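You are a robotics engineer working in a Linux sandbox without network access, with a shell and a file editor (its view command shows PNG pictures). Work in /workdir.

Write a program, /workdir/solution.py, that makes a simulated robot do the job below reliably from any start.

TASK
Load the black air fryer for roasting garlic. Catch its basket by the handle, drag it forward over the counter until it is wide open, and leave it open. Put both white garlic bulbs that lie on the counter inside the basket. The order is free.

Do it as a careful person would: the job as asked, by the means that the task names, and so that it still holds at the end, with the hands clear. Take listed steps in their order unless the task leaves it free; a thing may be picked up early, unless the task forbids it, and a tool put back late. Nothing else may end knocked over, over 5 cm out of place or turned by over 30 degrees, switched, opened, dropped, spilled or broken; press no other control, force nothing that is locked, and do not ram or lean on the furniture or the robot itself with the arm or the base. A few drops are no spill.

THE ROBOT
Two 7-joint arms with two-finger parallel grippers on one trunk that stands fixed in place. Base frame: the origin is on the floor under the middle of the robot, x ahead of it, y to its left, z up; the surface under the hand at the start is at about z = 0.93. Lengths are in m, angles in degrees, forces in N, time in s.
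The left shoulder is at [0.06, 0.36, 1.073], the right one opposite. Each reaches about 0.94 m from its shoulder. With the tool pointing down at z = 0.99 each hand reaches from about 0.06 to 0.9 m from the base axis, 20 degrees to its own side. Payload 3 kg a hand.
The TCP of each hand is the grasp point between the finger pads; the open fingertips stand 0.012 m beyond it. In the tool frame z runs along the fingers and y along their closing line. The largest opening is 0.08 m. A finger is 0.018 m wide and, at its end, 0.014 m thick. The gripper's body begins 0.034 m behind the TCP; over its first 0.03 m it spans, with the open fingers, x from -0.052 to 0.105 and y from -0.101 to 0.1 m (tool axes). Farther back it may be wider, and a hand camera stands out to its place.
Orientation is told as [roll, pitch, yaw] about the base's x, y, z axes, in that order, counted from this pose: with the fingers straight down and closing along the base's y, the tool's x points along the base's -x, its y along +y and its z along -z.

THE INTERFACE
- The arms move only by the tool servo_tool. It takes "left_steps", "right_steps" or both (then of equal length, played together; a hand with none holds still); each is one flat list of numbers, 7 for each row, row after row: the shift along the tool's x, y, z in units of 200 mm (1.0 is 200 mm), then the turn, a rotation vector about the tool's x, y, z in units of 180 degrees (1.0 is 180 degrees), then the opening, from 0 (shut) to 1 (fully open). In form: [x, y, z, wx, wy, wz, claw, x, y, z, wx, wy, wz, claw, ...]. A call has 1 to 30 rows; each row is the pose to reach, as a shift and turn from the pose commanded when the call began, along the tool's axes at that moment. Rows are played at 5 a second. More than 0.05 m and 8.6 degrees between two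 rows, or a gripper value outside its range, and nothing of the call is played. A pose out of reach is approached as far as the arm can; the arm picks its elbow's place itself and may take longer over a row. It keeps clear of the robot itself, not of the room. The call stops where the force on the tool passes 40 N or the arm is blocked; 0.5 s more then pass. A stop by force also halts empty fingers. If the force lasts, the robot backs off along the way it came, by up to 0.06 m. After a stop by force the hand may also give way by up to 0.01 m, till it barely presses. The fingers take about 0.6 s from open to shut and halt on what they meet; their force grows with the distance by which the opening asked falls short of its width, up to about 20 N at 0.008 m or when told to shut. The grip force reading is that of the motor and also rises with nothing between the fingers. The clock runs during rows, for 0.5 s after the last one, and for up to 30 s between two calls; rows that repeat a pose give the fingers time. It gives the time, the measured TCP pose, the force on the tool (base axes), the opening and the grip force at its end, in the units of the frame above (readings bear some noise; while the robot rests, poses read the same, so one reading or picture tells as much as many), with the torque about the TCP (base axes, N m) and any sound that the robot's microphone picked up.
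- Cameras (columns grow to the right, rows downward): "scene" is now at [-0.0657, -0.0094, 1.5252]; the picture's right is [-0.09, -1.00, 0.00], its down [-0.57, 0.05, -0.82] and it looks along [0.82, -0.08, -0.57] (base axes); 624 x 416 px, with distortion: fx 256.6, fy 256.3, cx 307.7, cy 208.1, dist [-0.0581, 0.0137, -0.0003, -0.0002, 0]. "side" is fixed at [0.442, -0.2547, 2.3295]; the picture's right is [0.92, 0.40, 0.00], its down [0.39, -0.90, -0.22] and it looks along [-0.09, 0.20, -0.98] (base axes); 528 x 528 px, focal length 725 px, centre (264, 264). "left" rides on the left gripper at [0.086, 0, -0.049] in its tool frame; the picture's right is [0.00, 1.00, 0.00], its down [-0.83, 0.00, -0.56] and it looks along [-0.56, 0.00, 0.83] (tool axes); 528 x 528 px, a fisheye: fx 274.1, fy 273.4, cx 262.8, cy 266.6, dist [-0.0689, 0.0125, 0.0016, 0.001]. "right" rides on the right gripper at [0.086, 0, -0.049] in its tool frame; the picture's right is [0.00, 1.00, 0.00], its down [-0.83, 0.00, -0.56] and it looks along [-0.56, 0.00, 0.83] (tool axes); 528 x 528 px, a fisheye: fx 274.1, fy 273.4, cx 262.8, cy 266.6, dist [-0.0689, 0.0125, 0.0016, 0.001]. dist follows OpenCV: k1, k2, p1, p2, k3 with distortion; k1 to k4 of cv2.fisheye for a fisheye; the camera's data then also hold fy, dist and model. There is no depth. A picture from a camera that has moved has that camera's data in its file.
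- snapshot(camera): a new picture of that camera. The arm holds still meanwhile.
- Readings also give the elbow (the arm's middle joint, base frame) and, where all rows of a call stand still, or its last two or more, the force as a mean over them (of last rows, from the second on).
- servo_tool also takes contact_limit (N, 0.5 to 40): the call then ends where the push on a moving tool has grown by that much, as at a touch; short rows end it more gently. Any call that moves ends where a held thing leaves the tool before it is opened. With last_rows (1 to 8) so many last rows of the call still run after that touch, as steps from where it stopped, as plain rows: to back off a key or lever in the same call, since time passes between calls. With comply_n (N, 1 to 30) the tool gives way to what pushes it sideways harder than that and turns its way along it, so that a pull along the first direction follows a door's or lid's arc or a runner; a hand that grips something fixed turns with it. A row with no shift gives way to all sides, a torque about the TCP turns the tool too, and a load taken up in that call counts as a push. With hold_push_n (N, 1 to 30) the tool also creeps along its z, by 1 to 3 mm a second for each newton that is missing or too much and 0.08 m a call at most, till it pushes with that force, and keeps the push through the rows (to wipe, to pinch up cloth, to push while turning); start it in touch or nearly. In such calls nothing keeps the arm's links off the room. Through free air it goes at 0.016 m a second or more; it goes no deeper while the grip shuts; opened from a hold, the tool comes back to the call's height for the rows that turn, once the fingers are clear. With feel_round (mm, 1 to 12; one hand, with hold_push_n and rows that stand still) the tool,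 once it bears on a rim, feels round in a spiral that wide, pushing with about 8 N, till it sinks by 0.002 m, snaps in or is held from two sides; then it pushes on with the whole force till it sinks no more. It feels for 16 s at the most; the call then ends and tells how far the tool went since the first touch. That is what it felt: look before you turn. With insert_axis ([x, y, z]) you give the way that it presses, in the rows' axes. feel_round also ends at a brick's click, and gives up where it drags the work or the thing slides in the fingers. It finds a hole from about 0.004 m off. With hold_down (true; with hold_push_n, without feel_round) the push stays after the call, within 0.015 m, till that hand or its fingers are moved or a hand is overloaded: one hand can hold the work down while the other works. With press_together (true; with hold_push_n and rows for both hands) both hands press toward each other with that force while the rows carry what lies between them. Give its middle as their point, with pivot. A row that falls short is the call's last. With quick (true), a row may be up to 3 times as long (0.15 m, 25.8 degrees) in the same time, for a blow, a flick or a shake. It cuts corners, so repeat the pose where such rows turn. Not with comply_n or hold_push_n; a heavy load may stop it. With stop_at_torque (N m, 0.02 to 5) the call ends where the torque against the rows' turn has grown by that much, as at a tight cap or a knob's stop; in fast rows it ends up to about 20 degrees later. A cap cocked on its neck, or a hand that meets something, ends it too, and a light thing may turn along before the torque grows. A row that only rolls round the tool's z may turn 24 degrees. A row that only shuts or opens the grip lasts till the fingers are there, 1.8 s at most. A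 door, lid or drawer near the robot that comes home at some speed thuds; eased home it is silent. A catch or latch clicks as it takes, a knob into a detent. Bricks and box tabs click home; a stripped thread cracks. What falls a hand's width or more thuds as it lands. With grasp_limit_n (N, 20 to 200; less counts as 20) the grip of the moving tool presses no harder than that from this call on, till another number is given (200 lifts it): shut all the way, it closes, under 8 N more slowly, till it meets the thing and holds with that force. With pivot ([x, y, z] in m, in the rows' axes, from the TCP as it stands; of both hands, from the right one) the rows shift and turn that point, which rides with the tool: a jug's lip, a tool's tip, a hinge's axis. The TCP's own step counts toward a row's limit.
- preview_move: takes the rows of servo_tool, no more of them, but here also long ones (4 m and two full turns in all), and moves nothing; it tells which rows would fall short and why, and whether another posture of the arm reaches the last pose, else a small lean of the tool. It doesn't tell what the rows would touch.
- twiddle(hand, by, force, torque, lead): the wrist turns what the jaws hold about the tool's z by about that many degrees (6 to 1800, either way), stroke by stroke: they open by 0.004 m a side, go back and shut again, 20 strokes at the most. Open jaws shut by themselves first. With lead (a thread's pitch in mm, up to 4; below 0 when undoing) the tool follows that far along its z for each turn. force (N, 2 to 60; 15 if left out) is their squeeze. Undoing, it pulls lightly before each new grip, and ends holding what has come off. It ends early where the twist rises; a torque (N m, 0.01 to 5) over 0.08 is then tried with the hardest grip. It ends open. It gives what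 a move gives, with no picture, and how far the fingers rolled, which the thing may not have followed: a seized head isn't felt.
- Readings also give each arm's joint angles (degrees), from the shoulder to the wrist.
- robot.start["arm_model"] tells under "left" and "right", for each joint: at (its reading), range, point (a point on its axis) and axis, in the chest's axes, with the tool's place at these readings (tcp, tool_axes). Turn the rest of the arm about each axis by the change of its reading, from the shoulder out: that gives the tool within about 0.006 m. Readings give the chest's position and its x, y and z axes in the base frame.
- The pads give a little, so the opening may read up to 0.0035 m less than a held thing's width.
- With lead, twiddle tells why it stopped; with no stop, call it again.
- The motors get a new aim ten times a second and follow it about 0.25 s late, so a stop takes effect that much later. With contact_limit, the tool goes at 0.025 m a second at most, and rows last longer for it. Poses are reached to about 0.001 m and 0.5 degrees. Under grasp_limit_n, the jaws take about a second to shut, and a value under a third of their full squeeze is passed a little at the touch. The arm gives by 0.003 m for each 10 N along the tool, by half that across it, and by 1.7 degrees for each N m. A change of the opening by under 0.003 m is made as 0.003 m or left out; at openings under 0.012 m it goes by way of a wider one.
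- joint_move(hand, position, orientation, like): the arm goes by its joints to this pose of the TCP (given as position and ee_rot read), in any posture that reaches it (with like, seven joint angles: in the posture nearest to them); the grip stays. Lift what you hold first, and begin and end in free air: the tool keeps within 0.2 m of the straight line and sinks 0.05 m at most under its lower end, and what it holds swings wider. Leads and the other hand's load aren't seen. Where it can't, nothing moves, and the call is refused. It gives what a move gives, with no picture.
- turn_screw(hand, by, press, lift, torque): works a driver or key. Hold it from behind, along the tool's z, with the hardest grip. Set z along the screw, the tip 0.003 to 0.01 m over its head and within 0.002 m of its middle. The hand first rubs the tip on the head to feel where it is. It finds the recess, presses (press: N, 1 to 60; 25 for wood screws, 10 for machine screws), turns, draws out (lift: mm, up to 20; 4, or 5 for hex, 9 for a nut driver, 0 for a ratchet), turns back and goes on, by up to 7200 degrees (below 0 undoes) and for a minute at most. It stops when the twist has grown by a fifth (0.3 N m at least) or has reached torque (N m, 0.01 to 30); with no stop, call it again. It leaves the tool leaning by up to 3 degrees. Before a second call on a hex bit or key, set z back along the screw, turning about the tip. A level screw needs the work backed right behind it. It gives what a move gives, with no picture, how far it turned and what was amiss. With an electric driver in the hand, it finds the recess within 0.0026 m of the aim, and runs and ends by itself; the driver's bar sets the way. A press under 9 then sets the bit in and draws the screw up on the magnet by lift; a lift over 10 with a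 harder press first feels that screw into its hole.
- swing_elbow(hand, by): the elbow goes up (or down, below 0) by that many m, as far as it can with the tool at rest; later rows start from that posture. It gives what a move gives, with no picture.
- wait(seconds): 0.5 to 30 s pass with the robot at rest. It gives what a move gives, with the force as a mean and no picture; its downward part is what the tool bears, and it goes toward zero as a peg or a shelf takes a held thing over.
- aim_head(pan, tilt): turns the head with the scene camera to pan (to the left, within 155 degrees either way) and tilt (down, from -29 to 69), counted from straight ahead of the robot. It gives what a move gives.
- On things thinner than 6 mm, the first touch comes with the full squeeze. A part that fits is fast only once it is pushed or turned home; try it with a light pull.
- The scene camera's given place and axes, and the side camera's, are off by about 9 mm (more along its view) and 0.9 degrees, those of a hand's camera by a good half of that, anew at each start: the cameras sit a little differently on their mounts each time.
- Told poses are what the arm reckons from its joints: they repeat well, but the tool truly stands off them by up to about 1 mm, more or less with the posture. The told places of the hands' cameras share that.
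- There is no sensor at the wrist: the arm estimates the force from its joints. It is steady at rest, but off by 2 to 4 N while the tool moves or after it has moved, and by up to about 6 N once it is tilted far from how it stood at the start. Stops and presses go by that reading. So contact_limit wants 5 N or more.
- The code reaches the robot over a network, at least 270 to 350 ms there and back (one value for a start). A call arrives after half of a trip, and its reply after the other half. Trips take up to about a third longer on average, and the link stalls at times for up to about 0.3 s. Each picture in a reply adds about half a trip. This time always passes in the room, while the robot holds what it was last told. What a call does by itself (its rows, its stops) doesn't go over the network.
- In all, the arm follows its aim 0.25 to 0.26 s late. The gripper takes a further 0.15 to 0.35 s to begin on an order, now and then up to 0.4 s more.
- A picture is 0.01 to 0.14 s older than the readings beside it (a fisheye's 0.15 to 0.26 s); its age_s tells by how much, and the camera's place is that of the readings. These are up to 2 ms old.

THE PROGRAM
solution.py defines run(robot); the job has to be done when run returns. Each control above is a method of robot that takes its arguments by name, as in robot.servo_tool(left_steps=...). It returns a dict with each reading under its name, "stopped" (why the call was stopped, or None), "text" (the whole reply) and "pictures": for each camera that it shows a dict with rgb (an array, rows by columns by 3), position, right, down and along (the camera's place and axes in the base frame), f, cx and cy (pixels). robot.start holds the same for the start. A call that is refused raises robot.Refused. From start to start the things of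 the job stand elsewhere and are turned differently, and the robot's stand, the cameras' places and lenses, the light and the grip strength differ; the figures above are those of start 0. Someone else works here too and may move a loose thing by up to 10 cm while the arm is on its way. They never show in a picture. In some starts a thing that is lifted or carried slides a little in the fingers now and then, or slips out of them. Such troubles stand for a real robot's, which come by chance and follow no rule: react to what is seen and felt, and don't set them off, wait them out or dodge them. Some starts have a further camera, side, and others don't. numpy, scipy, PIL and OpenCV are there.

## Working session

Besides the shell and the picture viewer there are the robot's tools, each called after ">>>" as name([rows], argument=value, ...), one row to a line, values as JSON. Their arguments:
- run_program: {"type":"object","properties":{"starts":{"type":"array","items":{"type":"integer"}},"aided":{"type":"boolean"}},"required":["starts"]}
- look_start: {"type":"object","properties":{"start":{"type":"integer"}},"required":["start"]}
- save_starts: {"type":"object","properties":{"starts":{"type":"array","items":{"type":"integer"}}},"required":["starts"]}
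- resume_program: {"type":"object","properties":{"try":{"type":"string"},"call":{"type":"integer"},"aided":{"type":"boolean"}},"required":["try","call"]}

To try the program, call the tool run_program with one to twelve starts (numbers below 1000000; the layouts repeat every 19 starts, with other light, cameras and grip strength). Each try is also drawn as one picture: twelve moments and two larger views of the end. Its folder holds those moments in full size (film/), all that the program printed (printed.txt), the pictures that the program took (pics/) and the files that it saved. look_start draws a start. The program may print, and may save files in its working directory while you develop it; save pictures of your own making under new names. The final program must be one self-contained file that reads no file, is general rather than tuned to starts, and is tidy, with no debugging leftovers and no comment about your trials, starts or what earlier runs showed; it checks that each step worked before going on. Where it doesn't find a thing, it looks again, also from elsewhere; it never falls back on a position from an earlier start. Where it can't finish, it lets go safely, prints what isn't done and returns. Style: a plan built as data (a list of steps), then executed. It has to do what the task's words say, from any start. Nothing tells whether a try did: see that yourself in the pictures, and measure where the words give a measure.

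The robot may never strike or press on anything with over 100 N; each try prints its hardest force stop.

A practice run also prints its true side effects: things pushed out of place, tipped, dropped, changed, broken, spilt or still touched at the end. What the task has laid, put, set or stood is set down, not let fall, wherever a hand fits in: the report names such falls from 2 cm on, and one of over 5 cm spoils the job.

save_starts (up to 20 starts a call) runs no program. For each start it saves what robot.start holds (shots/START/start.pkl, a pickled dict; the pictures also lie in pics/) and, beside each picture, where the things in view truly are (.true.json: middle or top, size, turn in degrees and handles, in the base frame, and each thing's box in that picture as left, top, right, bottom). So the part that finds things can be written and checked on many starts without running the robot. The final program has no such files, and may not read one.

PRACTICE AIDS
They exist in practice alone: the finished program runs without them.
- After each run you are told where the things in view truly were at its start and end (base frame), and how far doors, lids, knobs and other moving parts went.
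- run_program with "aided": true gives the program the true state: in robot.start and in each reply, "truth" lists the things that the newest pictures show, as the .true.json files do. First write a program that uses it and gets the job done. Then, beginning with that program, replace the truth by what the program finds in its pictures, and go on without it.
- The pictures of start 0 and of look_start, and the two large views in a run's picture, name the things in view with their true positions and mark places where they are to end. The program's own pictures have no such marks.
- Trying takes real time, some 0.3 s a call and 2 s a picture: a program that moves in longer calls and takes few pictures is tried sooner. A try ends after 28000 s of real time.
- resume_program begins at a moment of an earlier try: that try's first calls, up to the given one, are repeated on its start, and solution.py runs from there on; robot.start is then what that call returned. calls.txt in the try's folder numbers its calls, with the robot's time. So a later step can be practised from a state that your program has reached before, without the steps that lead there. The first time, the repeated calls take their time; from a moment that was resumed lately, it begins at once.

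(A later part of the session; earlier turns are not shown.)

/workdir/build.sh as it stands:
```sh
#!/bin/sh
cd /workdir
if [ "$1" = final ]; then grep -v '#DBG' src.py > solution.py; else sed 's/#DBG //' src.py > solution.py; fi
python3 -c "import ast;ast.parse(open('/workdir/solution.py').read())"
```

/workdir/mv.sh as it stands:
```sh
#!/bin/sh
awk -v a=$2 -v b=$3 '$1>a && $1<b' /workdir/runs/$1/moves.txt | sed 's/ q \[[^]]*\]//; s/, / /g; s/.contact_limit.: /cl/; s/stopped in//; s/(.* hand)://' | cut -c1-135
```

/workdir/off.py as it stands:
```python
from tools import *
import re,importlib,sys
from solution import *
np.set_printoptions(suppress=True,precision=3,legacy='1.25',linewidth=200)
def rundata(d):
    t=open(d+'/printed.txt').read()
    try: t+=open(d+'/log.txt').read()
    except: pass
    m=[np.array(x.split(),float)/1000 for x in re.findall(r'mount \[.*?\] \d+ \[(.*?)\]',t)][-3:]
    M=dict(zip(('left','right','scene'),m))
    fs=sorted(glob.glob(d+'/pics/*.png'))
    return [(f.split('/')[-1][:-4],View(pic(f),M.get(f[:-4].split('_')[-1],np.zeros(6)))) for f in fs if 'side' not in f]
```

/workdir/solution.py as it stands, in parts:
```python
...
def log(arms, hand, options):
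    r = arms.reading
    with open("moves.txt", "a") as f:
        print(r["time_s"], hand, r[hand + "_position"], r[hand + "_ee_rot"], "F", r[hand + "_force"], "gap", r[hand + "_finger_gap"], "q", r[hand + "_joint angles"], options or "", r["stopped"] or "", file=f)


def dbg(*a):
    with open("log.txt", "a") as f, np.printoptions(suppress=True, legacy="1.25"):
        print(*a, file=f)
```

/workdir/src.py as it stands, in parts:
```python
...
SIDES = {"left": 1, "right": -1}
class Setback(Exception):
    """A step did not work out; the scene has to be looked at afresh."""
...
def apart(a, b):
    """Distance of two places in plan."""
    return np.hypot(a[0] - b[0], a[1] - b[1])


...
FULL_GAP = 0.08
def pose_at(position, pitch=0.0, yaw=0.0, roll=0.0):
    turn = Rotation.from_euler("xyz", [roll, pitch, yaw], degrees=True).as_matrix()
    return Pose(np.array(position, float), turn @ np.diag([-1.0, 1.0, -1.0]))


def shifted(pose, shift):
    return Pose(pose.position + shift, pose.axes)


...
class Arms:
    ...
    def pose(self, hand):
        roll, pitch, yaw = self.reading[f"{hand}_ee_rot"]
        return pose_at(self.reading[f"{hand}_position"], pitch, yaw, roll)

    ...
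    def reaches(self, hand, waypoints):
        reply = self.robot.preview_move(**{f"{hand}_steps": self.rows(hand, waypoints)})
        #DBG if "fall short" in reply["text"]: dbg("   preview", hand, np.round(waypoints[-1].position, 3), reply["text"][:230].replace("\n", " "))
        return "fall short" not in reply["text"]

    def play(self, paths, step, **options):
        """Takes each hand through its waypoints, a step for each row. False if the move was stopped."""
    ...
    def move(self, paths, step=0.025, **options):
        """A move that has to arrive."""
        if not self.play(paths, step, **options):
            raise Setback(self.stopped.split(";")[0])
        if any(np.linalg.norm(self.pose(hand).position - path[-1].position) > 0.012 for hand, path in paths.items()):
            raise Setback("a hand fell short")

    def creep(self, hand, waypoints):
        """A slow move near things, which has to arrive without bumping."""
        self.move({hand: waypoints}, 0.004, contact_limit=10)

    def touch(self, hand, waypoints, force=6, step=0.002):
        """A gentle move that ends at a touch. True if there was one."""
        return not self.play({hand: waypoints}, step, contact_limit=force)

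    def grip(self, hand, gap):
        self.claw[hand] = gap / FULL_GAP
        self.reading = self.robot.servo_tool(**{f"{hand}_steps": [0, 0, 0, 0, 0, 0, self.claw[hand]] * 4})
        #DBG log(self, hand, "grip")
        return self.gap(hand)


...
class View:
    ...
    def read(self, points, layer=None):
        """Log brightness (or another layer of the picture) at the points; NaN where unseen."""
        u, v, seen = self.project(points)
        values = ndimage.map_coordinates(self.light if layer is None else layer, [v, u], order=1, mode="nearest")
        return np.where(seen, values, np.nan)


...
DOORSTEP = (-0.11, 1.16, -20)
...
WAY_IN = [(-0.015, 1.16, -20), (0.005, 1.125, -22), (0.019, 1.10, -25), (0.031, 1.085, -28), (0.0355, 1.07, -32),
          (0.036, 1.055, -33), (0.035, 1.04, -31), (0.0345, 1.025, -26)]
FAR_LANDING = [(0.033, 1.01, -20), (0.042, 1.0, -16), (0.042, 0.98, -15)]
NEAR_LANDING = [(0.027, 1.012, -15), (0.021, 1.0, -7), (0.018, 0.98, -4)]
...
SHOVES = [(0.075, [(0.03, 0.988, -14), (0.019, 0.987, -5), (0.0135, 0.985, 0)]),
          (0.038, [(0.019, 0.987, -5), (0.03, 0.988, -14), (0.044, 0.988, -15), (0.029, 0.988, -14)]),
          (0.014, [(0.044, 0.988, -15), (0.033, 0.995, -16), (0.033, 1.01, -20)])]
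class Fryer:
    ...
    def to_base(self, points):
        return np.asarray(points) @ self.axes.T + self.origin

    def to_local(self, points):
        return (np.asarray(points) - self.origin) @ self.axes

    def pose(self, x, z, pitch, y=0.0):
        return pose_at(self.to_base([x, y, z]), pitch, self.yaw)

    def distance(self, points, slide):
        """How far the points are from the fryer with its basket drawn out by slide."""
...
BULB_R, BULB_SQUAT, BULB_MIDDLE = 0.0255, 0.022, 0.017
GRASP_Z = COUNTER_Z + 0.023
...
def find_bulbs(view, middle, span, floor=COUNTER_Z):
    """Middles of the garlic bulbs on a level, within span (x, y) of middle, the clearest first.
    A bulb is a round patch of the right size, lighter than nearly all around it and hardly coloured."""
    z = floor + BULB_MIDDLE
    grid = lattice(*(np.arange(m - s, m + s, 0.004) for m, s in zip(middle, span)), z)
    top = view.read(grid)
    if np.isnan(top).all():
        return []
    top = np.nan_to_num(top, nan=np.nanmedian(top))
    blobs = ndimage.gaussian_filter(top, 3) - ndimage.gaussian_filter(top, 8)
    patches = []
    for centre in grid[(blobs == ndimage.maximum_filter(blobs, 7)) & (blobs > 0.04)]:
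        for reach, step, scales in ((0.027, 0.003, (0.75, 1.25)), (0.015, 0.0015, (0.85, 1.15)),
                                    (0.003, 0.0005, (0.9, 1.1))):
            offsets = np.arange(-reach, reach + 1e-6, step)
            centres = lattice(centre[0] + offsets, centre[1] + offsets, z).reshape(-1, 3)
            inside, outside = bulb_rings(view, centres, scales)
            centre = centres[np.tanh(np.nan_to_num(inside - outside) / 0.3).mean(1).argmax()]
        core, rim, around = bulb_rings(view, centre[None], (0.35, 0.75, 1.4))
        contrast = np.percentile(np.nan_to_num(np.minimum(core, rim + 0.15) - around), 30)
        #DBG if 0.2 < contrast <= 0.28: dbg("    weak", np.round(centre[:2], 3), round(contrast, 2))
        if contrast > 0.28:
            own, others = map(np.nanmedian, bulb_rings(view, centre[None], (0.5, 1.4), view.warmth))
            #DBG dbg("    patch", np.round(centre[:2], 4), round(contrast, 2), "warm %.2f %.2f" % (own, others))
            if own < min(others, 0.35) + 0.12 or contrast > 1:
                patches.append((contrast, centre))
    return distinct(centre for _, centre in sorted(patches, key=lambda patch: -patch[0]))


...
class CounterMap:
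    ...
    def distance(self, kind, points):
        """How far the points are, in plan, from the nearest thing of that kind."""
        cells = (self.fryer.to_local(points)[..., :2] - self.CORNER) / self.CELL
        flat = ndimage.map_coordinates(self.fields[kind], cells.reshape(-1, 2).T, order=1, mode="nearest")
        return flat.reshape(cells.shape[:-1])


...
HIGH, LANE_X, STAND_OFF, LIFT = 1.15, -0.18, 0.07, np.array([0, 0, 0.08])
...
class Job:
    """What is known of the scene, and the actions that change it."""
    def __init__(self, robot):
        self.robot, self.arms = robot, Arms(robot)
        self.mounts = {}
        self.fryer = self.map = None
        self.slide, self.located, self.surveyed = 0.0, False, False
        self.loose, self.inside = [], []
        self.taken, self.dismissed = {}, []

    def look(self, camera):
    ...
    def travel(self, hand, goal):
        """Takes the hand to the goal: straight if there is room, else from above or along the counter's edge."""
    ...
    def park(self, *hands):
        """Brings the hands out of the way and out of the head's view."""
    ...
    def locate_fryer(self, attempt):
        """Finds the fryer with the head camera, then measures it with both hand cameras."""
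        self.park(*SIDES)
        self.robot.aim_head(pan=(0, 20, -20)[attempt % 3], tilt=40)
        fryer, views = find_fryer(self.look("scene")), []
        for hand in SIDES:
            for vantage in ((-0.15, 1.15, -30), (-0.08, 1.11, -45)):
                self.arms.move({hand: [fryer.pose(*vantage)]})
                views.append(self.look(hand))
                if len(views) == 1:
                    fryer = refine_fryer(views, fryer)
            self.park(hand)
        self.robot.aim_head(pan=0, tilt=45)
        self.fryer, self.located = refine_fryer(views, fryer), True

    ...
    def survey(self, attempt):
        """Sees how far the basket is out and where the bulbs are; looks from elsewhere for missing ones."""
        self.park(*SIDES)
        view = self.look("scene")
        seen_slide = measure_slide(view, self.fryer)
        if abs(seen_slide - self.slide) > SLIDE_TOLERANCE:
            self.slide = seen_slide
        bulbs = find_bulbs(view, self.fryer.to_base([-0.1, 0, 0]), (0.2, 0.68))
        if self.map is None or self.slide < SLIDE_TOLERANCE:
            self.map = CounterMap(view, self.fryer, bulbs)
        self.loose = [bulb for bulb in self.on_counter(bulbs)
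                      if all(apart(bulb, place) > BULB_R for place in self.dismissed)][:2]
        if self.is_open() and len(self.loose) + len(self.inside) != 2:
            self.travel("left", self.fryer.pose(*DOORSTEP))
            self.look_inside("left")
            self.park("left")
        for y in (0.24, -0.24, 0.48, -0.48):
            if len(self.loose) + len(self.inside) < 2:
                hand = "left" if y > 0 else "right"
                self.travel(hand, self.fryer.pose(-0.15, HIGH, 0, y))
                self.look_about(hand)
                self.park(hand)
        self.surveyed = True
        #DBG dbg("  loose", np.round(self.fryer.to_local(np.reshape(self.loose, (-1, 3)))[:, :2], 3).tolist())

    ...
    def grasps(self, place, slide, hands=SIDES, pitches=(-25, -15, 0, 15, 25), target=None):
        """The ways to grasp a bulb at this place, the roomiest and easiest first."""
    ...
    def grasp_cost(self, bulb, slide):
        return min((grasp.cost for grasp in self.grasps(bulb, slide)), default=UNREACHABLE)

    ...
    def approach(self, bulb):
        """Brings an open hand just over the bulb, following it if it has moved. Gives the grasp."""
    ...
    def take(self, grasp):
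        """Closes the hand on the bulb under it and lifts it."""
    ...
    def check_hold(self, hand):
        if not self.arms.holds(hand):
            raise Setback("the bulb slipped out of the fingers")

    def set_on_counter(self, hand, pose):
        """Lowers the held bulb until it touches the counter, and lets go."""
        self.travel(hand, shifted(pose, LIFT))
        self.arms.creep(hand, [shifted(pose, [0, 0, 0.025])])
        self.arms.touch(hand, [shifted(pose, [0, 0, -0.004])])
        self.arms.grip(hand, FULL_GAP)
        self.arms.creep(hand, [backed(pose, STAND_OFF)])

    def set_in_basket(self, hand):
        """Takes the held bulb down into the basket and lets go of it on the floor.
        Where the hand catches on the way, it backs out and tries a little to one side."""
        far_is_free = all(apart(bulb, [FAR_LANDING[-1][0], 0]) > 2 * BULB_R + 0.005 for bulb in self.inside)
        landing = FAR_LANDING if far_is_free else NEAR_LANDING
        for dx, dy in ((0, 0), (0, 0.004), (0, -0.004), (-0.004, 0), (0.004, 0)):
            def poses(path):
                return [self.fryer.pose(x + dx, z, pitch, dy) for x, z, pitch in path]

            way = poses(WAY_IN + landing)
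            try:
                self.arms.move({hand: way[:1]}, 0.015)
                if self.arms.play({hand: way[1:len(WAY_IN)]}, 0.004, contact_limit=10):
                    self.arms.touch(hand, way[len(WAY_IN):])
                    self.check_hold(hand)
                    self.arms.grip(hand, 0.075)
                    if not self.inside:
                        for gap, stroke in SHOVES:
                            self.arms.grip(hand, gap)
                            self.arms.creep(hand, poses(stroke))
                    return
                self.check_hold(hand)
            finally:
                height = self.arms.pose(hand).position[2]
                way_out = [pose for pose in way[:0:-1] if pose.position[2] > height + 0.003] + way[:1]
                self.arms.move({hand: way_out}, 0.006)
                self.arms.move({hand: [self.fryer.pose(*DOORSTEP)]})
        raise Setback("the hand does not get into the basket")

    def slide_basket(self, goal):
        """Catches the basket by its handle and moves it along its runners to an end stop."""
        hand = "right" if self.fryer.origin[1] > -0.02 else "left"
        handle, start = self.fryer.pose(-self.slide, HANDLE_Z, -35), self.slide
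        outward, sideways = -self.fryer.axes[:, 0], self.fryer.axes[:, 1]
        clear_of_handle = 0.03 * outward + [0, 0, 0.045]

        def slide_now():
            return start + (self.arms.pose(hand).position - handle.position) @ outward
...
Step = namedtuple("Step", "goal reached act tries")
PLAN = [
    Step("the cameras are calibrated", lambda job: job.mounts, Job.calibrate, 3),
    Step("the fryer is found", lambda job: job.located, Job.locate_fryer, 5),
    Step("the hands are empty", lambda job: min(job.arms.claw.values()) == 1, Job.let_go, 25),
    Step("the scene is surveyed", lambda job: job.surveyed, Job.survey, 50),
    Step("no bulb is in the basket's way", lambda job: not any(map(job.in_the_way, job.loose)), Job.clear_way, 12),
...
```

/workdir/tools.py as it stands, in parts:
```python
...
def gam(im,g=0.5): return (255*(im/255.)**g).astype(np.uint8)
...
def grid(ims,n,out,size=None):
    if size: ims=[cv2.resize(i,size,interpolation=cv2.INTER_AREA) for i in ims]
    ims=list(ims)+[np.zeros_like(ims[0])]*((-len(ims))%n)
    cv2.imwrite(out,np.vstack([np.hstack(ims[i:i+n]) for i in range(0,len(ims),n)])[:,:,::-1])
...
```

```bash
cd /workdir && python3 -c "
from tools import *
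d='runs/012_start55/'
r=lambda f: cv2.imread(d+f)[:,:,::-1]
ims=[gam(r('pics/119_scene.png')[90:240,210:360],0.7),gam(r('film/09_218s.png')[90:240,230:380],0.7),gam(r('film/10_273s.png')[90:240,230:380],0.7),gam(r('film/11_302s.png')[90:240,230:380],0.7),gam(r('pics/115_left.png')[120:400,120:400],0.7),gam(r('pics/146_right.png')[120:400,120:400],0.7)]
grid([cv2.resize(i,(400,400),interpolation=cv2.INTER_CUBIC) for i in ims],3,'v/a.png')
"
```

```text
(no output)
```

View /workdir/v/a.png

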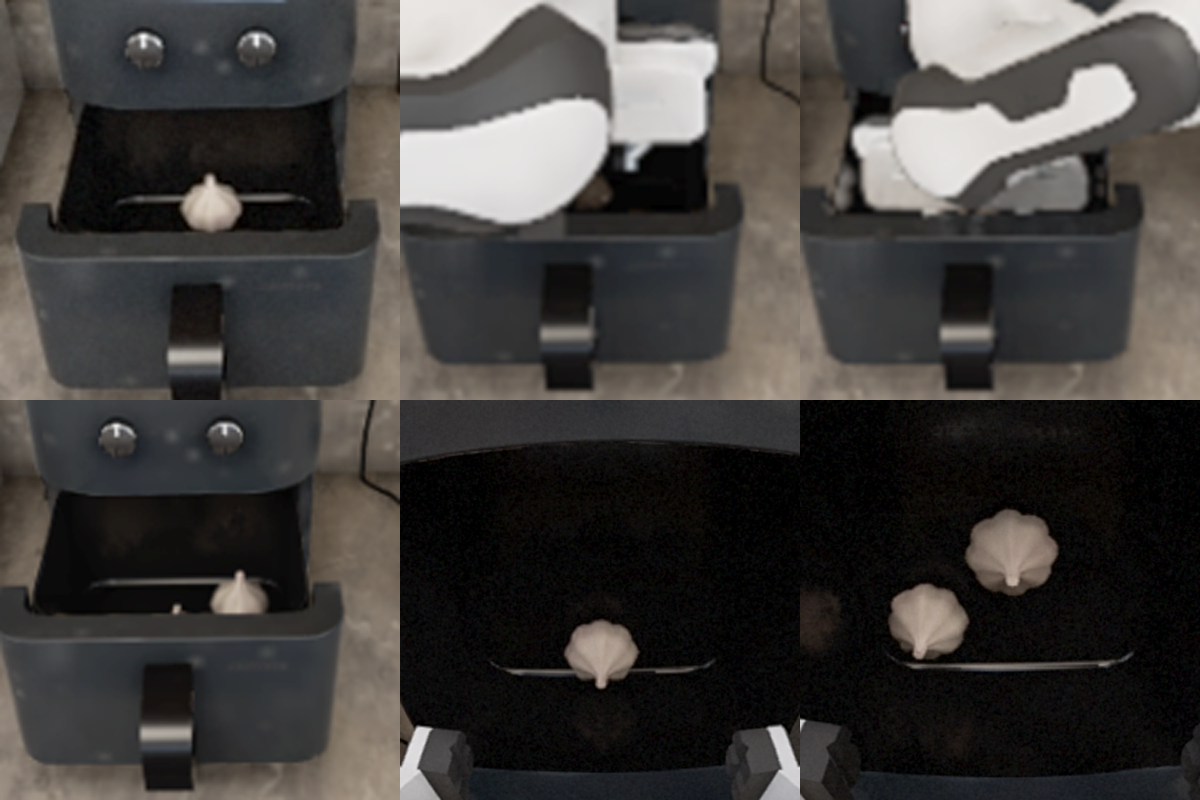

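```bash
cd /workdir && cat t_plan.py; for d in runs/01[012]_*; do echo $d $(grep -c "  grasp" $d/log.txt) $(grep -c "STEP no bulb\|STEP one\|STEP both" $d/log.txt) $(grep -c SETBACK $d/log.txt); done
```

```text
from off import *
import solution,types; solution.dbg=lambda *a:None
def mkjob(d):
    V=rundata(d); t=open(d+'/log.txt').read(); p=np.array(re.findall(r'fine 4 \[(.*?)\]',t)[0].split(),float); F=Fryer(p[0]/1000,p[1]/1000,p[2])
    S=[v for n,v in V if 'scene' in n][3]
    job=Job(types.SimpleNamespace(start={})); job.fryer=F; job.map=CounterMap(S,F,find_bulbs(S,F.to_base([-.1,0,0]),(.2,.68))); job.arms.reaches=lambda *a:True
    return job
if __name__=='__main__':
  for d in('runs/010_start35','runs/010_start23'):
    job=mkjob(d); F=job.fryer; print(d,'slide',[measure_slide(v,F) for n,v in rundata(d) if 'scene' in n][3::3]); ys=np.arange(.54,-.6,-.03)
    ch=lambda c:'X' if c>=100 else '#' if c>=10 else str(int(c))
    for x in np.arange(.03,-.24,-.03):
        a=b=w=''
        for y in ys:
            p=F.to_base([x,y,.947])
            if job.map.distance('tall',p)<.027 or F.distance(p,0)<.027 or job.map.distance('low',p)<.02: a+=' ';b+=' ';w+=' ';continue
            c0,c1=job.grasp_cost(p,0),job.grasp_cost(p,TRAVEL); a+=ch(c0); b+=ch(c1); w+='w' if c1-c0>1.5 or F.distance(p,TRAVEL)<.09 else '.'
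        print('%5.2f'%x,a,'|',b,'|',w)
    for h,y in(('left',.1),('right',-.1)):
        for pitch in(-25,0,25):
            try: P=job.free_spot(Grasp(0,h,pitch,pose_at(F.to_base([-.18,y,.95])))); print(h,pitch,F.to_local(P.position)[:2].round(2),end='; ')
            except Setback as e: print(h,pitch,e,end='; ')
    print()
runs/010_start20 3 3 0
runs/010_start22 2 2 0
runs/010_start23 4 3 0
runs/010_start25 6 6 4
runs/010_start26 4 3 0
runs/010_start35 9 7 6
runs/011_start24 2 2 0
runs/011_start27 4 4 1
runs/011_start29 3 3 0
runs/011_start31 4 3 0
runs/011_start34 3 3 0
runs/011_start36 0 0 3
runs/011_start44 4 4 0
runs/011_start54 3 3 0
runs/012_start21 3 3 0
runs/012_start28 3 3 0
runs/012_start30 2 2 0
runs/012_start32 3 3 0
runs/012_start33 5 5 2
runs/012_start37 3 3 1
runs/012_start55 3 3 0
```

```bash
cd /workdir && python3 t_plan.py; grep -h -m1 "loose" runs/01[012]_*/log.txt | tr -d '\n' | sed 's/  loose//g'; echo; grep "  grasp" runs/010_start23/log.txt runs/010_start26/log.txt runs/011_start31/log.txt | cut -c1-80
```

```text
runs/010_start35 slide [0.008999999999999982, 0.1929999999999998, 0.1929999999999998]
 0.03            XXX         X5597#     XXX   |            XXX         XXX###     XXX   |            www         wwwww.     ...  
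 0.00            X#895XXXXX31000016#  #9#XX   |            XXXXXXXXXXXXX##426#  #9#XX   |            wwwwwwwwwwwwwwwww..  .....  
-0.03            821100XXX00000000145533##X   |            XXXXXXXXXXXXX7300145533##X   |            wwwwwwwwwwwwwww...........  
-0.06  XX#7777776200000121000000000000017#X   |  XX#7777778#XXXXXXXXXXXX11000000017#X   |  .........wwwwwwwwwwwwwwww...........  
-0.09  ##422222100000000000000000000000117X   |  ##42222213#XXXXXXXXXXXX100000000117X   |  .........wwwwwwwwwwwwwwww...........  
-0.12  #3110000000000000000000000000000003#   |  #31100000003XXXXXXXXXXX100000000003#   |  ..........wwwwwwwwwwwwwww...........  
-0.15  #3000000000000000000000000000000003#   |  #30000000000XXXXXXXXXXX000000000003#   |  ..........wwwwwwwwwwwwwww...........  
-0.18  810111111000000000000000000000001017   |  81011111100001XXXXXXX100000000001017   |  ...........wwwwwwwwwwwww............  
-0.21  26201110000000000000000000001111131125 |  2620111000000001XXX1000000001111131125 |  ............wwwwwwwwwww...............
-0.24 173222221110000000000000001111211224102 | 17322222111000000XXX0000001111211224102 | ...............wwwwwww.................
left -25 [-0.12  0.28]; left 0 [-0.15  0.25]; left 25 [-0.15  0.28]; right -25 [-0.09 -0.28]; right 0 [-0.15 -0.25]; right 25 [-0.15 -0.28]; 
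runs/010_start23 slide [0.0, 0.18999999999999984]
 0.03             XX         X679#     ##3110 |             XX         XXX##     ##3110 |             ww         wwww.     ......
 0.00             X##8XXXXX20000037#  #832000 |             XXXXXXXXXXXX##637#  #832000 |             wwwwwwwwwwwwwww...  .......
-0.03            931310XXX0000000014554120000 |            XXXXXXXXXXXXX631014554120000 |            wwwwwwwwwwwwwwww............
-0.06 #8777769###4000001210000000000000000000 | #8777769###XXXXXXXXXXXXX310000000000000 | ..........wwwwwwwwwwwwwwww.............
-0.09 62100001342000000000000000000000002     | 62100001344#XXXXXXXXXXXX10000000002     | ..........wwwwwwwwwwwwwwww.........    
-0.12  200000000000000000000000000000000      |  200000000016XXXXXXXXXXX0000000000      |  ..........wwwwwwwwwwwwwww........     
-0.15  5000000000000000000000000000000002     |  500000000000XXXXXXXXXXX00000000002     |  ..........wwwwwwwwwwwwwww.........    
-0.18  30000000000000000000000000000000002    |  30000000000000XXXXXXX00000000000002    |  ...........wwwwwwwwwwwww...........   
-0.21  00000000000000000000000000000000000000 |  0000000000000001XXX1000000000000000000 |  ............wwwwwwwwwww...............
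-0.24 000000000000000000000000000000000000000 | 00000000000000000XXX0000000000000000000 | ...............wwwwwww.................
left -25 [-0.15  0.25]; left 0 [-0.15  0.25]; left 25 [-0.15  0.28]; right -25 [-0.15 -0.25]; right 0 [-0.15 -0.25]; right 25 [-0.15 -0.28]; 
 [[-0.131, 0.168], [-0.224, -0.209]] [[-0.194, -0.13], [-0.196, -0.298]] [[-0.105, 0.142], [-0.212, -0.402]] [[-0.212, 0.147], [-0.198, 0.039]] [[-0.054, -0.189], [-0.208, -0.258]] [[-0.191, 0.078], [-0.086, -0.416]] [[-0.1, 0.418], [-0.207, 0.206]] [[-0.122, 0.164], [-0.167, -0.223]] [[-0.041, -0.306], [-0.171, -0.202]] [[-0.177, 0.264], [-0.093, -0.126]] [[-0.227, 0.076], [-0.219, -0.483]] [[-0.212, 0.15], [-0.199, 0.043]] [[-0.191, 0.078], [-0.084, -0.418]] [[-0.138, 0.197], [-0.183, -0.333]] [[-0.207, 0.301], [-0.093, -0.204]] [[-0.157, -0.234], [-0.209, -0.406]] [[-0.212, -0.111], [-0.215, -0.351]] [[-0.14, -0.144], [-0.211, -0.34]] [[-0.049, -0.323], [-0.164, 0.24]] [[-0.189, 0.077], [-0.097, -0.481]]
runs/010_start23/log.txt:  grasp left 0.0 -15 [-0.105  0.142] [[0.081 0.074 0.18
runs/010_start23/log.txt:  grasp left 0.0 -15 [-0.194  0.111] [[0.157 0.168 0.12
runs/010_start23/log.txt:  grasp right 0.2 0 [-0.212 -0.402] [[0.182 0.178 0.048
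runs/010_start23/log.txt:  grasp left 0.5 -15 [-0.192  0.11 ] [[0.019 0.12  0.14
runs/010_start26/log.txt:  grasp right 0.0 -15 [-0.054 -0.189] [[0.077 0.093 0.0
runs/010_start26/log.txt:  grasp right 0.1 -15 [-0.018 -0.231] [[0.038 0.061 0.0
runs/010_start26/log.txt:  grasp right 0.1 -15 [-0.093 -0.281] [[0.051 0.084 0.0
runs/010_start26/log.txt:  grasp right 0.8 15 [-0.208 -0.258] [[0.047 0.146 0.16
runs/011_start31/log.txt:  grasp right 0.0 -15 [-0.093 -0.126] [[0.066 0.123 0.1
runs/011_start31/log.txt:  grasp right 0.0 -15 [-0.154 -0.251] [[0.03  0.16  0.1
runs/011_start31/log.txt:  grasp left 0.2 0 [-0.177  0.264] [[0.044 0.108 0.163]
runs/011_start31/log.txt:  grasp left 0.2 0 [-0.202  0.218] [[0.045 0.136 0.141]
```

```bash
cd /workdir && python3 - <<'E'
import glob,re
for f in sorted(glob.glob('runs/01[012]_*/log.txt')):
    L=open(f).read().split('\n'); out=[]
    for i,l in enumerate(L):
        if l.startswith('  inside'):
            j=i-1; c=[]
            while L[j].startswith('    '):
                m=re.search(r'\] ([\d.]+)(.*)',L[j]); c.append(m.group(1)+('w' if 'weak' in L[j] else '')); j-=1
            out.append(f"{l.count('[')-1}:"+','.join(c))
    print(f[5:16],*out)
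E
```

```text
010_start20 1:2.05,0.86 2:2.09,1.99,0.64
010_start22 1:2.13,0.68,0.72 2:2.07,2.07,0.79
010_start23 1:2.13,0.59,0.35 2:1.95,1.81,0.22w,0.83
010_start25 1:1.91,0.74 2:1.66,1.77,0.64,0.26w
010_start26 1:2.01,0.86 2:1.04,1.84,0.65
010_start35 1:2.13,0.6
011_start24 1:2.06,0.49,0.79 2:1.97,1.78,0.73
011_start27 1:2.12,0.75 2:1.68,1.97,0.21w,0.66,0.77
011_start29 1:2.17,0.75 2:2.06,1.9,0.7
011_start31 1:1.94,0.77 2:1.41,1.85,0.78
011_start34 1:2.08,0.78 2:1.56,1.94,0.6
011_start36
011_start44 1:1.88,0.85 2:1.93,1.86,0.73
011_start54 1:2.12,0.68 2:1.98,1.84,0.81
012_start21 1:2.08,0.88 2:1.93,1.89,0.73
012_start28 1:2.14,0.79 2:1.84,1.74,0.78
012_start30 1:2.1,0.8 2:1.72,1.96,0.64
012_start32 1:2.04,0.85,0.38 2:1.56,1.89,0.59
012_start33 1:2.2,0.85 2:1.74,1.91,0.6
012_start37 1:2.05,0.78 2:2.11,1.86,0.69
012_start55 1:2.1,0.75 2:1.91,1.93,0.46
```

```bash
cd /workdir && python3 - <<'E'
import glob,re,numpy as np
for f in sorted(glob.glob('runs/01[012]_*/log.txt')):
    t=open(f).read(); L=t.split('\n'); out=[]
    m=re.findall(r'fine 4 \[(.*?)\]',t)
    if not m: continue
    p=np.array(m[0].split(),float)[:2]/1000
    for i,l in enumerate(L):
        if l.startswith('  inside'):
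            j=i-1
            while L[j].startswith('    '):
                m=re.search(r'\[(.*?)\] ([\d.]+)(.*)',L[j]); q=np.array(m.group(1).split(),float)-p
                if float(m.group(2))<1.3 and 'weak' not in L[j]: out.append(f"({q[0]:.3f},{q[1]:.3f}){m.group(2)}{m.group(3)[5:]}")
                j-=1
    print(f[14:16],*out,sep=' |')
E
```

```text
20 |(-0.149,0.221)0.86 0.08 0.17 |(-0.224,-0.207)0.64 0.08 0.20
22 |(-0.192,-0.119)0.68 0.13 0.24 |(-0.197,-0.294)0.72 0.07 0.21 |(-0.194,-0.126)0.79 0.08 0.23
23 |(-0.216,-0.401)0.59 0.18 0.30 |(-0.325,-0.397)0.35 0.22 0.24 |(-0.190,0.110)0.83 0.12 0.22
25 |(-0.152,0.255)0.74 0.10 0.18 |(-0.233,0.130)0.64 0.09 0.17
26 |(-0.094,-0.278)0.86 0.07 0.18 |(0.086,0.001)1.04 0.15 0.01 |(-0.209,-0.255)0.65 0.07 0.19
35 |(-0.164,-0.476)0.6 0.13 0.23
24 |(0.018,0.265)0.49 0.05 0.13 |(-0.204,0.207)0.79 0.10 0.19 |(-0.097,0.418)0.73 0.10 0.18
27 |(-0.168,-0.220)0.75 0.12 0.27 |(-0.145,0.281)0.66 0.03 0.15 |(-0.150,0.280)0.77 0.02 0.14
29 |(-0.151,-0.248)0.75 0.09 0.20 |(-0.044,-0.304)0.7 0.09 0.18
31 |(-0.154,-0.249)0.77 0.10 0.21 |(-0.200,0.218)0.78 0.03 0.12
34 |(-0.149,0.253)0.78 0.10 0.19 |(-0.219,-0.481)0.6 0.13 0.26
44 |(-0.153,0.370)0.85 0.16 0.24 |(-0.153,0.251)0.73 0.15 0.24
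54 |(-0.085,-0.415)0.68 0.09 0.14 |(-0.117,0.281)0.81 0.22 0.29
21 |(-0.118,0.252)0.88 0.09 0.18 |(-0.184,-0.330)0.73 0.08 0.20
28 |(-0.122,-0.247)0.79 0.17 0.29 |(-0.205,0.302)0.78 0.12 0.21
30 |(-0.157,-0.231)0.8 0.09 0.24 |(-0.210,-0.403)0.64 0.10 0.23
32 |(-0.154,-0.249)0.85 0.07 0.21 |(-0.217,-0.347)0.38 0.15 0.18 |(-0.217,-0.347)0.59 0.08 0.19
33 |(-0.118,-0.233)0.85 0.10 0.25 |(-0.212,-0.336)0.6 0.10 0.22
37 |(-0.166,0.268)0.78 0.13 0.21 |(-0.053,-0.320)0.69 0.15 0.22
55 |(-0.146,0.253)0.75 0.11 0.21 |(-0.102,-0.481)0.46 0.19 0.19
```

```bash
cd /workdir && python3 - <<'E'
s=open('src.py').read()
s=s.replace('''            if own < min(others, 0.35) + 0.12 or contrast > 1:
''','''            if own < min(others, 0.35) + 0.12 or np.nanmedian(core - around) > 1.2:  # black has no hue to go by
''')
a=s.index('    def set_in_basket'); b=s.index('    def slide_basket')
s=s[:a]+'''    def set_in_basket(self, hand):
        """Takes the held bulb down into the basket and lets go of it on the floor.
        Where the hand catches on the way, it backs out and tries a little to one side."""
        far_is_free = all(apart(bulb, [FAR_LANDING[-1][0], 0]) > 2 * BULB_R + 0.005 for bulb in self.inside)
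        landing = FAR_LANDING if far_is_free else NEAR_LANDING
        for dx, dy in ((0, 0), (0, 0.004), (0, -0.004), (-0.004, 0), (0.004, 0)):
            def poses(path):
                return [self.fryer.pose(x + dx, z, pitch, dy) for x, z, pitch in path]

            way = self.ways_in[hand] = poses(WAY_IN + landing)
            self.arms.move({hand: way[:1]}, 0.015)
            is_in = self.arms.play({hand: way[1:len(WAY_IN)]}, 0.004, contact_limit=10)
            if is_in:
                self.arms.touch(hand, way[len(WAY_IN):])
            self.check_hold(hand)
            if is_in:
                self.arms.grip(hand, 0.075)
                for gap, stroke in [] if self.inside else SHOVES:
                    self.arms.grip(hand, gap)
                    if not self.arms.play({hand: poses(stroke)}, 0.004, contact_limit=10):
                        break
                return self.back_out()
            self.back_out()
        raise Setback("the hand does not get into the basket")

    def back_out(self, attempt=0):
        """Takes a hand that is in the basket out again, along the way that it went in."""
        for hand, way in list(self.ways_in.items()):
            height = self.arms.pose(hand).position[2]
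            self.arms.move({hand: [pose for pose in way[:0:-1] if pose.position[2] > height + 0.003] + way[:1]}, 0.006)
            self.arms.move({hand: [self.fryer.pose(*DOORSTEP)]})
            del self.ways_in[hand]

'''+s[b:]
s=s.replace('''        self.taken, self.dismissed = {}, []
''','''        self.taken, self.ways_in, self.dismissed = {}, {}, []
''')
s=s.replace('''    Step("the hands are empty",''','''    Step("no hand is in the basket", lambda job: not job.ways_in, Job.back_out, 6),
    Step("the hands are empty",''')
s=s.replace('''                self.park(hand)
        self.surveyed = True
''','''                self.park(hand)
        self.loose, self.surveyed = self.loose[:max(2 - len(self.inside), 0)], True
''')
s=s.replace('''                      if all(apart(bulb, place) > BULB_R for place in self.dismissed)][:2]
''','''                      if all(apart(bulb, place) > BULB_R for place in self.dismissed)]
''')
open('src.py','w').write(s)
E
./build.sh; grep -n "SHOVES" -A3 src.py | head -8; grep -h "shove\|" runs/012_start21/moves.txt | sed -n '/row 1[0-9]/,$p' | head -0; ./mv.sh 012_start21 175 215
```

```text
239:SHOVES = [(0.075, [(0.03, 0.988, -14), (0.019, 0.987, -5), (0.0135, 0.985, 0)]),
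240-          (0.038, [(0.019, 0.987, -5), (0.03, 0.988, -14), (0.044, 0.988, -15), (0.029, 0.988, -14)]),
241-          (0.014, [(0.044, 0.988, -15), (0.033, 0.995, -16), (0.033, 1.01, -20)])]
242-
--
745:                for gap, stroke in [] if self.inside else SHOVES:
746-                    self.arms.grip(hand, gap)
747-                    if not self.arms.play({hand: poses(stroke)}, 0.004, contact_limit=10):
176.6 left [0.5828 0.0503 0.9846] [0.1 -14.8 -0.4] F [0.3 2.2 -1.1] gap 0.0752 grip 
178.2 left [0.5828 0.0503 0.9846] [0.1 -14.8 -0.4] F [0.3 2.2 -1.0] gap 0.0752 grip 
183.0 left [0.5536 0.0509 0.9846] [-0.2 -0.1 -0.4] F [-0.4 0.8 -2.0] gap 0.0752 {cl10} 
185.0 left [0.5536 0.0509 0.9847] [-0.2 -0.1 -0.5] F [-0.4 0.8 -2.1] gap 0.0382 grip 
190.6 left [0.5692 0.0504 0.9878] [0.3 -14.3 -0.5] F [-0.1 2.8 -1.0] gap 0.0382 {cl10} 
192.7 left [0.5693 0.0505 0.988] [0.3 -13.7 -0.5] F [0.8 2.0 -1.2] gap 0.0142 grip 
196.1 left [0.5737 0.0506 1.0103] [-0.1 -20.1 -0.3] F [-1.3 0.2 -2.1] gap 0.0142 {cl10} 
200.4 left [0.572 0.0507 1.0799] [-0.1 -29.5 -0.4] F [-2.3 3.1 -2.2] gap 0.0142  
204.6 left [0.5258 0.0504 1.1604] [0.0 -19.9 -0.2] F [-0.8 -0.5 -2.9] gap 0.0142  
206.3 left [0.4304 0.0522 1.1592] [-0.1 -20.1 -0.6] F [-0.5 1.3 -1.8] gap 0.0142  
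208.5 left [0.4308 0.0521 1.1591] [-0.1 -20.1 -0.6] F [0.2 0.8 -1.8] gap 0.08 grip 
210.1 left [0.5152 0.0513 1.1606] [0.1 0.2 -0.5] F [-1.3 1.3 -0.6] gap 0.08  
212.4 left [0.4298 0.0513 1.1588] [0.0 -20.3 -0.2] F [-1.0 1.7 -1.7] gap 0.08  
```

```bash
cd /workdir && python3 - <<'E'
s=open('src.py').read()
a=s.index('            is_in = self.arms.play'); b=s.index('        raise Setback("the hand does not get into')
s=s[:a]+'''            if self.arms.play({hand: way[1:len(WAY_IN)]}, 0.004, contact_limit=10):
                self.arms.touch(hand, way[len(WAY_IN):])
                self.check_hold(hand)
                self.arms.grip(hand, 0.075)
                for gap, stroke in [] if self.inside else SHOVES:
                    self.arms.grip(hand, gap)
                    self.arms.creep(hand, poses(stroke))
                return self.back_out()
            self.back_out()
            self.check_hold(hand)
'''+s[b:]
open('src.py','w').write(s)
E
./build.sh; cat > stress.py <<'E'


# ---- stress harness (development only)
def misplace(job, attempt):
    rng = np.random.default_rng(int(job.robot.start["pictures"]["scene"]["rgb"].sum()))
    grasp = job.approach(job.loose[rng.integers(2)])
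    job.take(grasp)
    side = SIDES[grasp.hand]
    for _ in range(3000):
        spot = job.fryer.to_base([rng.uniform(-0.09, 0.03), side * rng.uniform(0.03, 0.45), GRASP_Z])
        if job.map.distance("tall", spot) < 0.04 or job.fryer.distance(spot, 0) < 0.04:
            continue
        ways = job.grasps(spot, 0.0, [grasp.hand], [grasp.pitch, -25])
        if ways and 3 < job.grasp_cost(spot, 0.0) < 12 and ways[0].cost < 20 and job.arms.reaches(grasp.hand, [shifted(ways[0].pose, LIFT), ways[0].pose]):
            break
    dbg("  MISPLACE", job.fryer.to_local(spot).round(3), round(ways[0].cost, 1))
    job.set_on_counter(grasp.hand, ways[0].pose)
    job.misplaced = True


def drop_beside(job, attempt):
    rng = np.random.default_rng(int(job.robot.start["pictures"]["scene"]["rgb"].sum()) + 1)
    grasp = job.approach(job.loose[0])
    job.take(grasp)
    job.travel(grasp.hand, job.fryer.pose(rng.uniform(-0.13, -0.08), 1.09, 0, SIDES[grasp.hand] * 0.175)._replace(axes=pose_at([0, 0, 0], -15, -SIDES[grasp.hand] * 0).axes) if False else job.fryer.pose(rng.uniform(-0.14, -0.1), 1.15, 0, SIDES[grasp.hand] * 0.175))
    dbg("  DROP", job.fryer.to_local(job.arms.pose(grasp.hand).position).round(3))
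    job.arms.grip(grasp.hand, FULL_GAP)
    job.dropped = True


PLAN.insert(5, Step("misplaced", lambda job: hasattr(job, "misplaced"), misplace, 4))
PLAN.insert(9, Step("dropped", lambda job: hasattr(job, "dropped"), drop_beside, 4))
E
cat stress.py >> solution.py; python3 -c "
import solution; print([s.goal for s in solution.PLAN])"
```

```text
['the cameras are calibrated', 'the fryer is found', 'no hand is in the basket', 'the hands are empty', 'the scene is surveyed', 'misplaced', "no bulb is in the basket's way", 'the basket is wide open', 'one bulb is in the basket', 'dropped', 'both bulbs are in the basket', 'the hands are clear']
```

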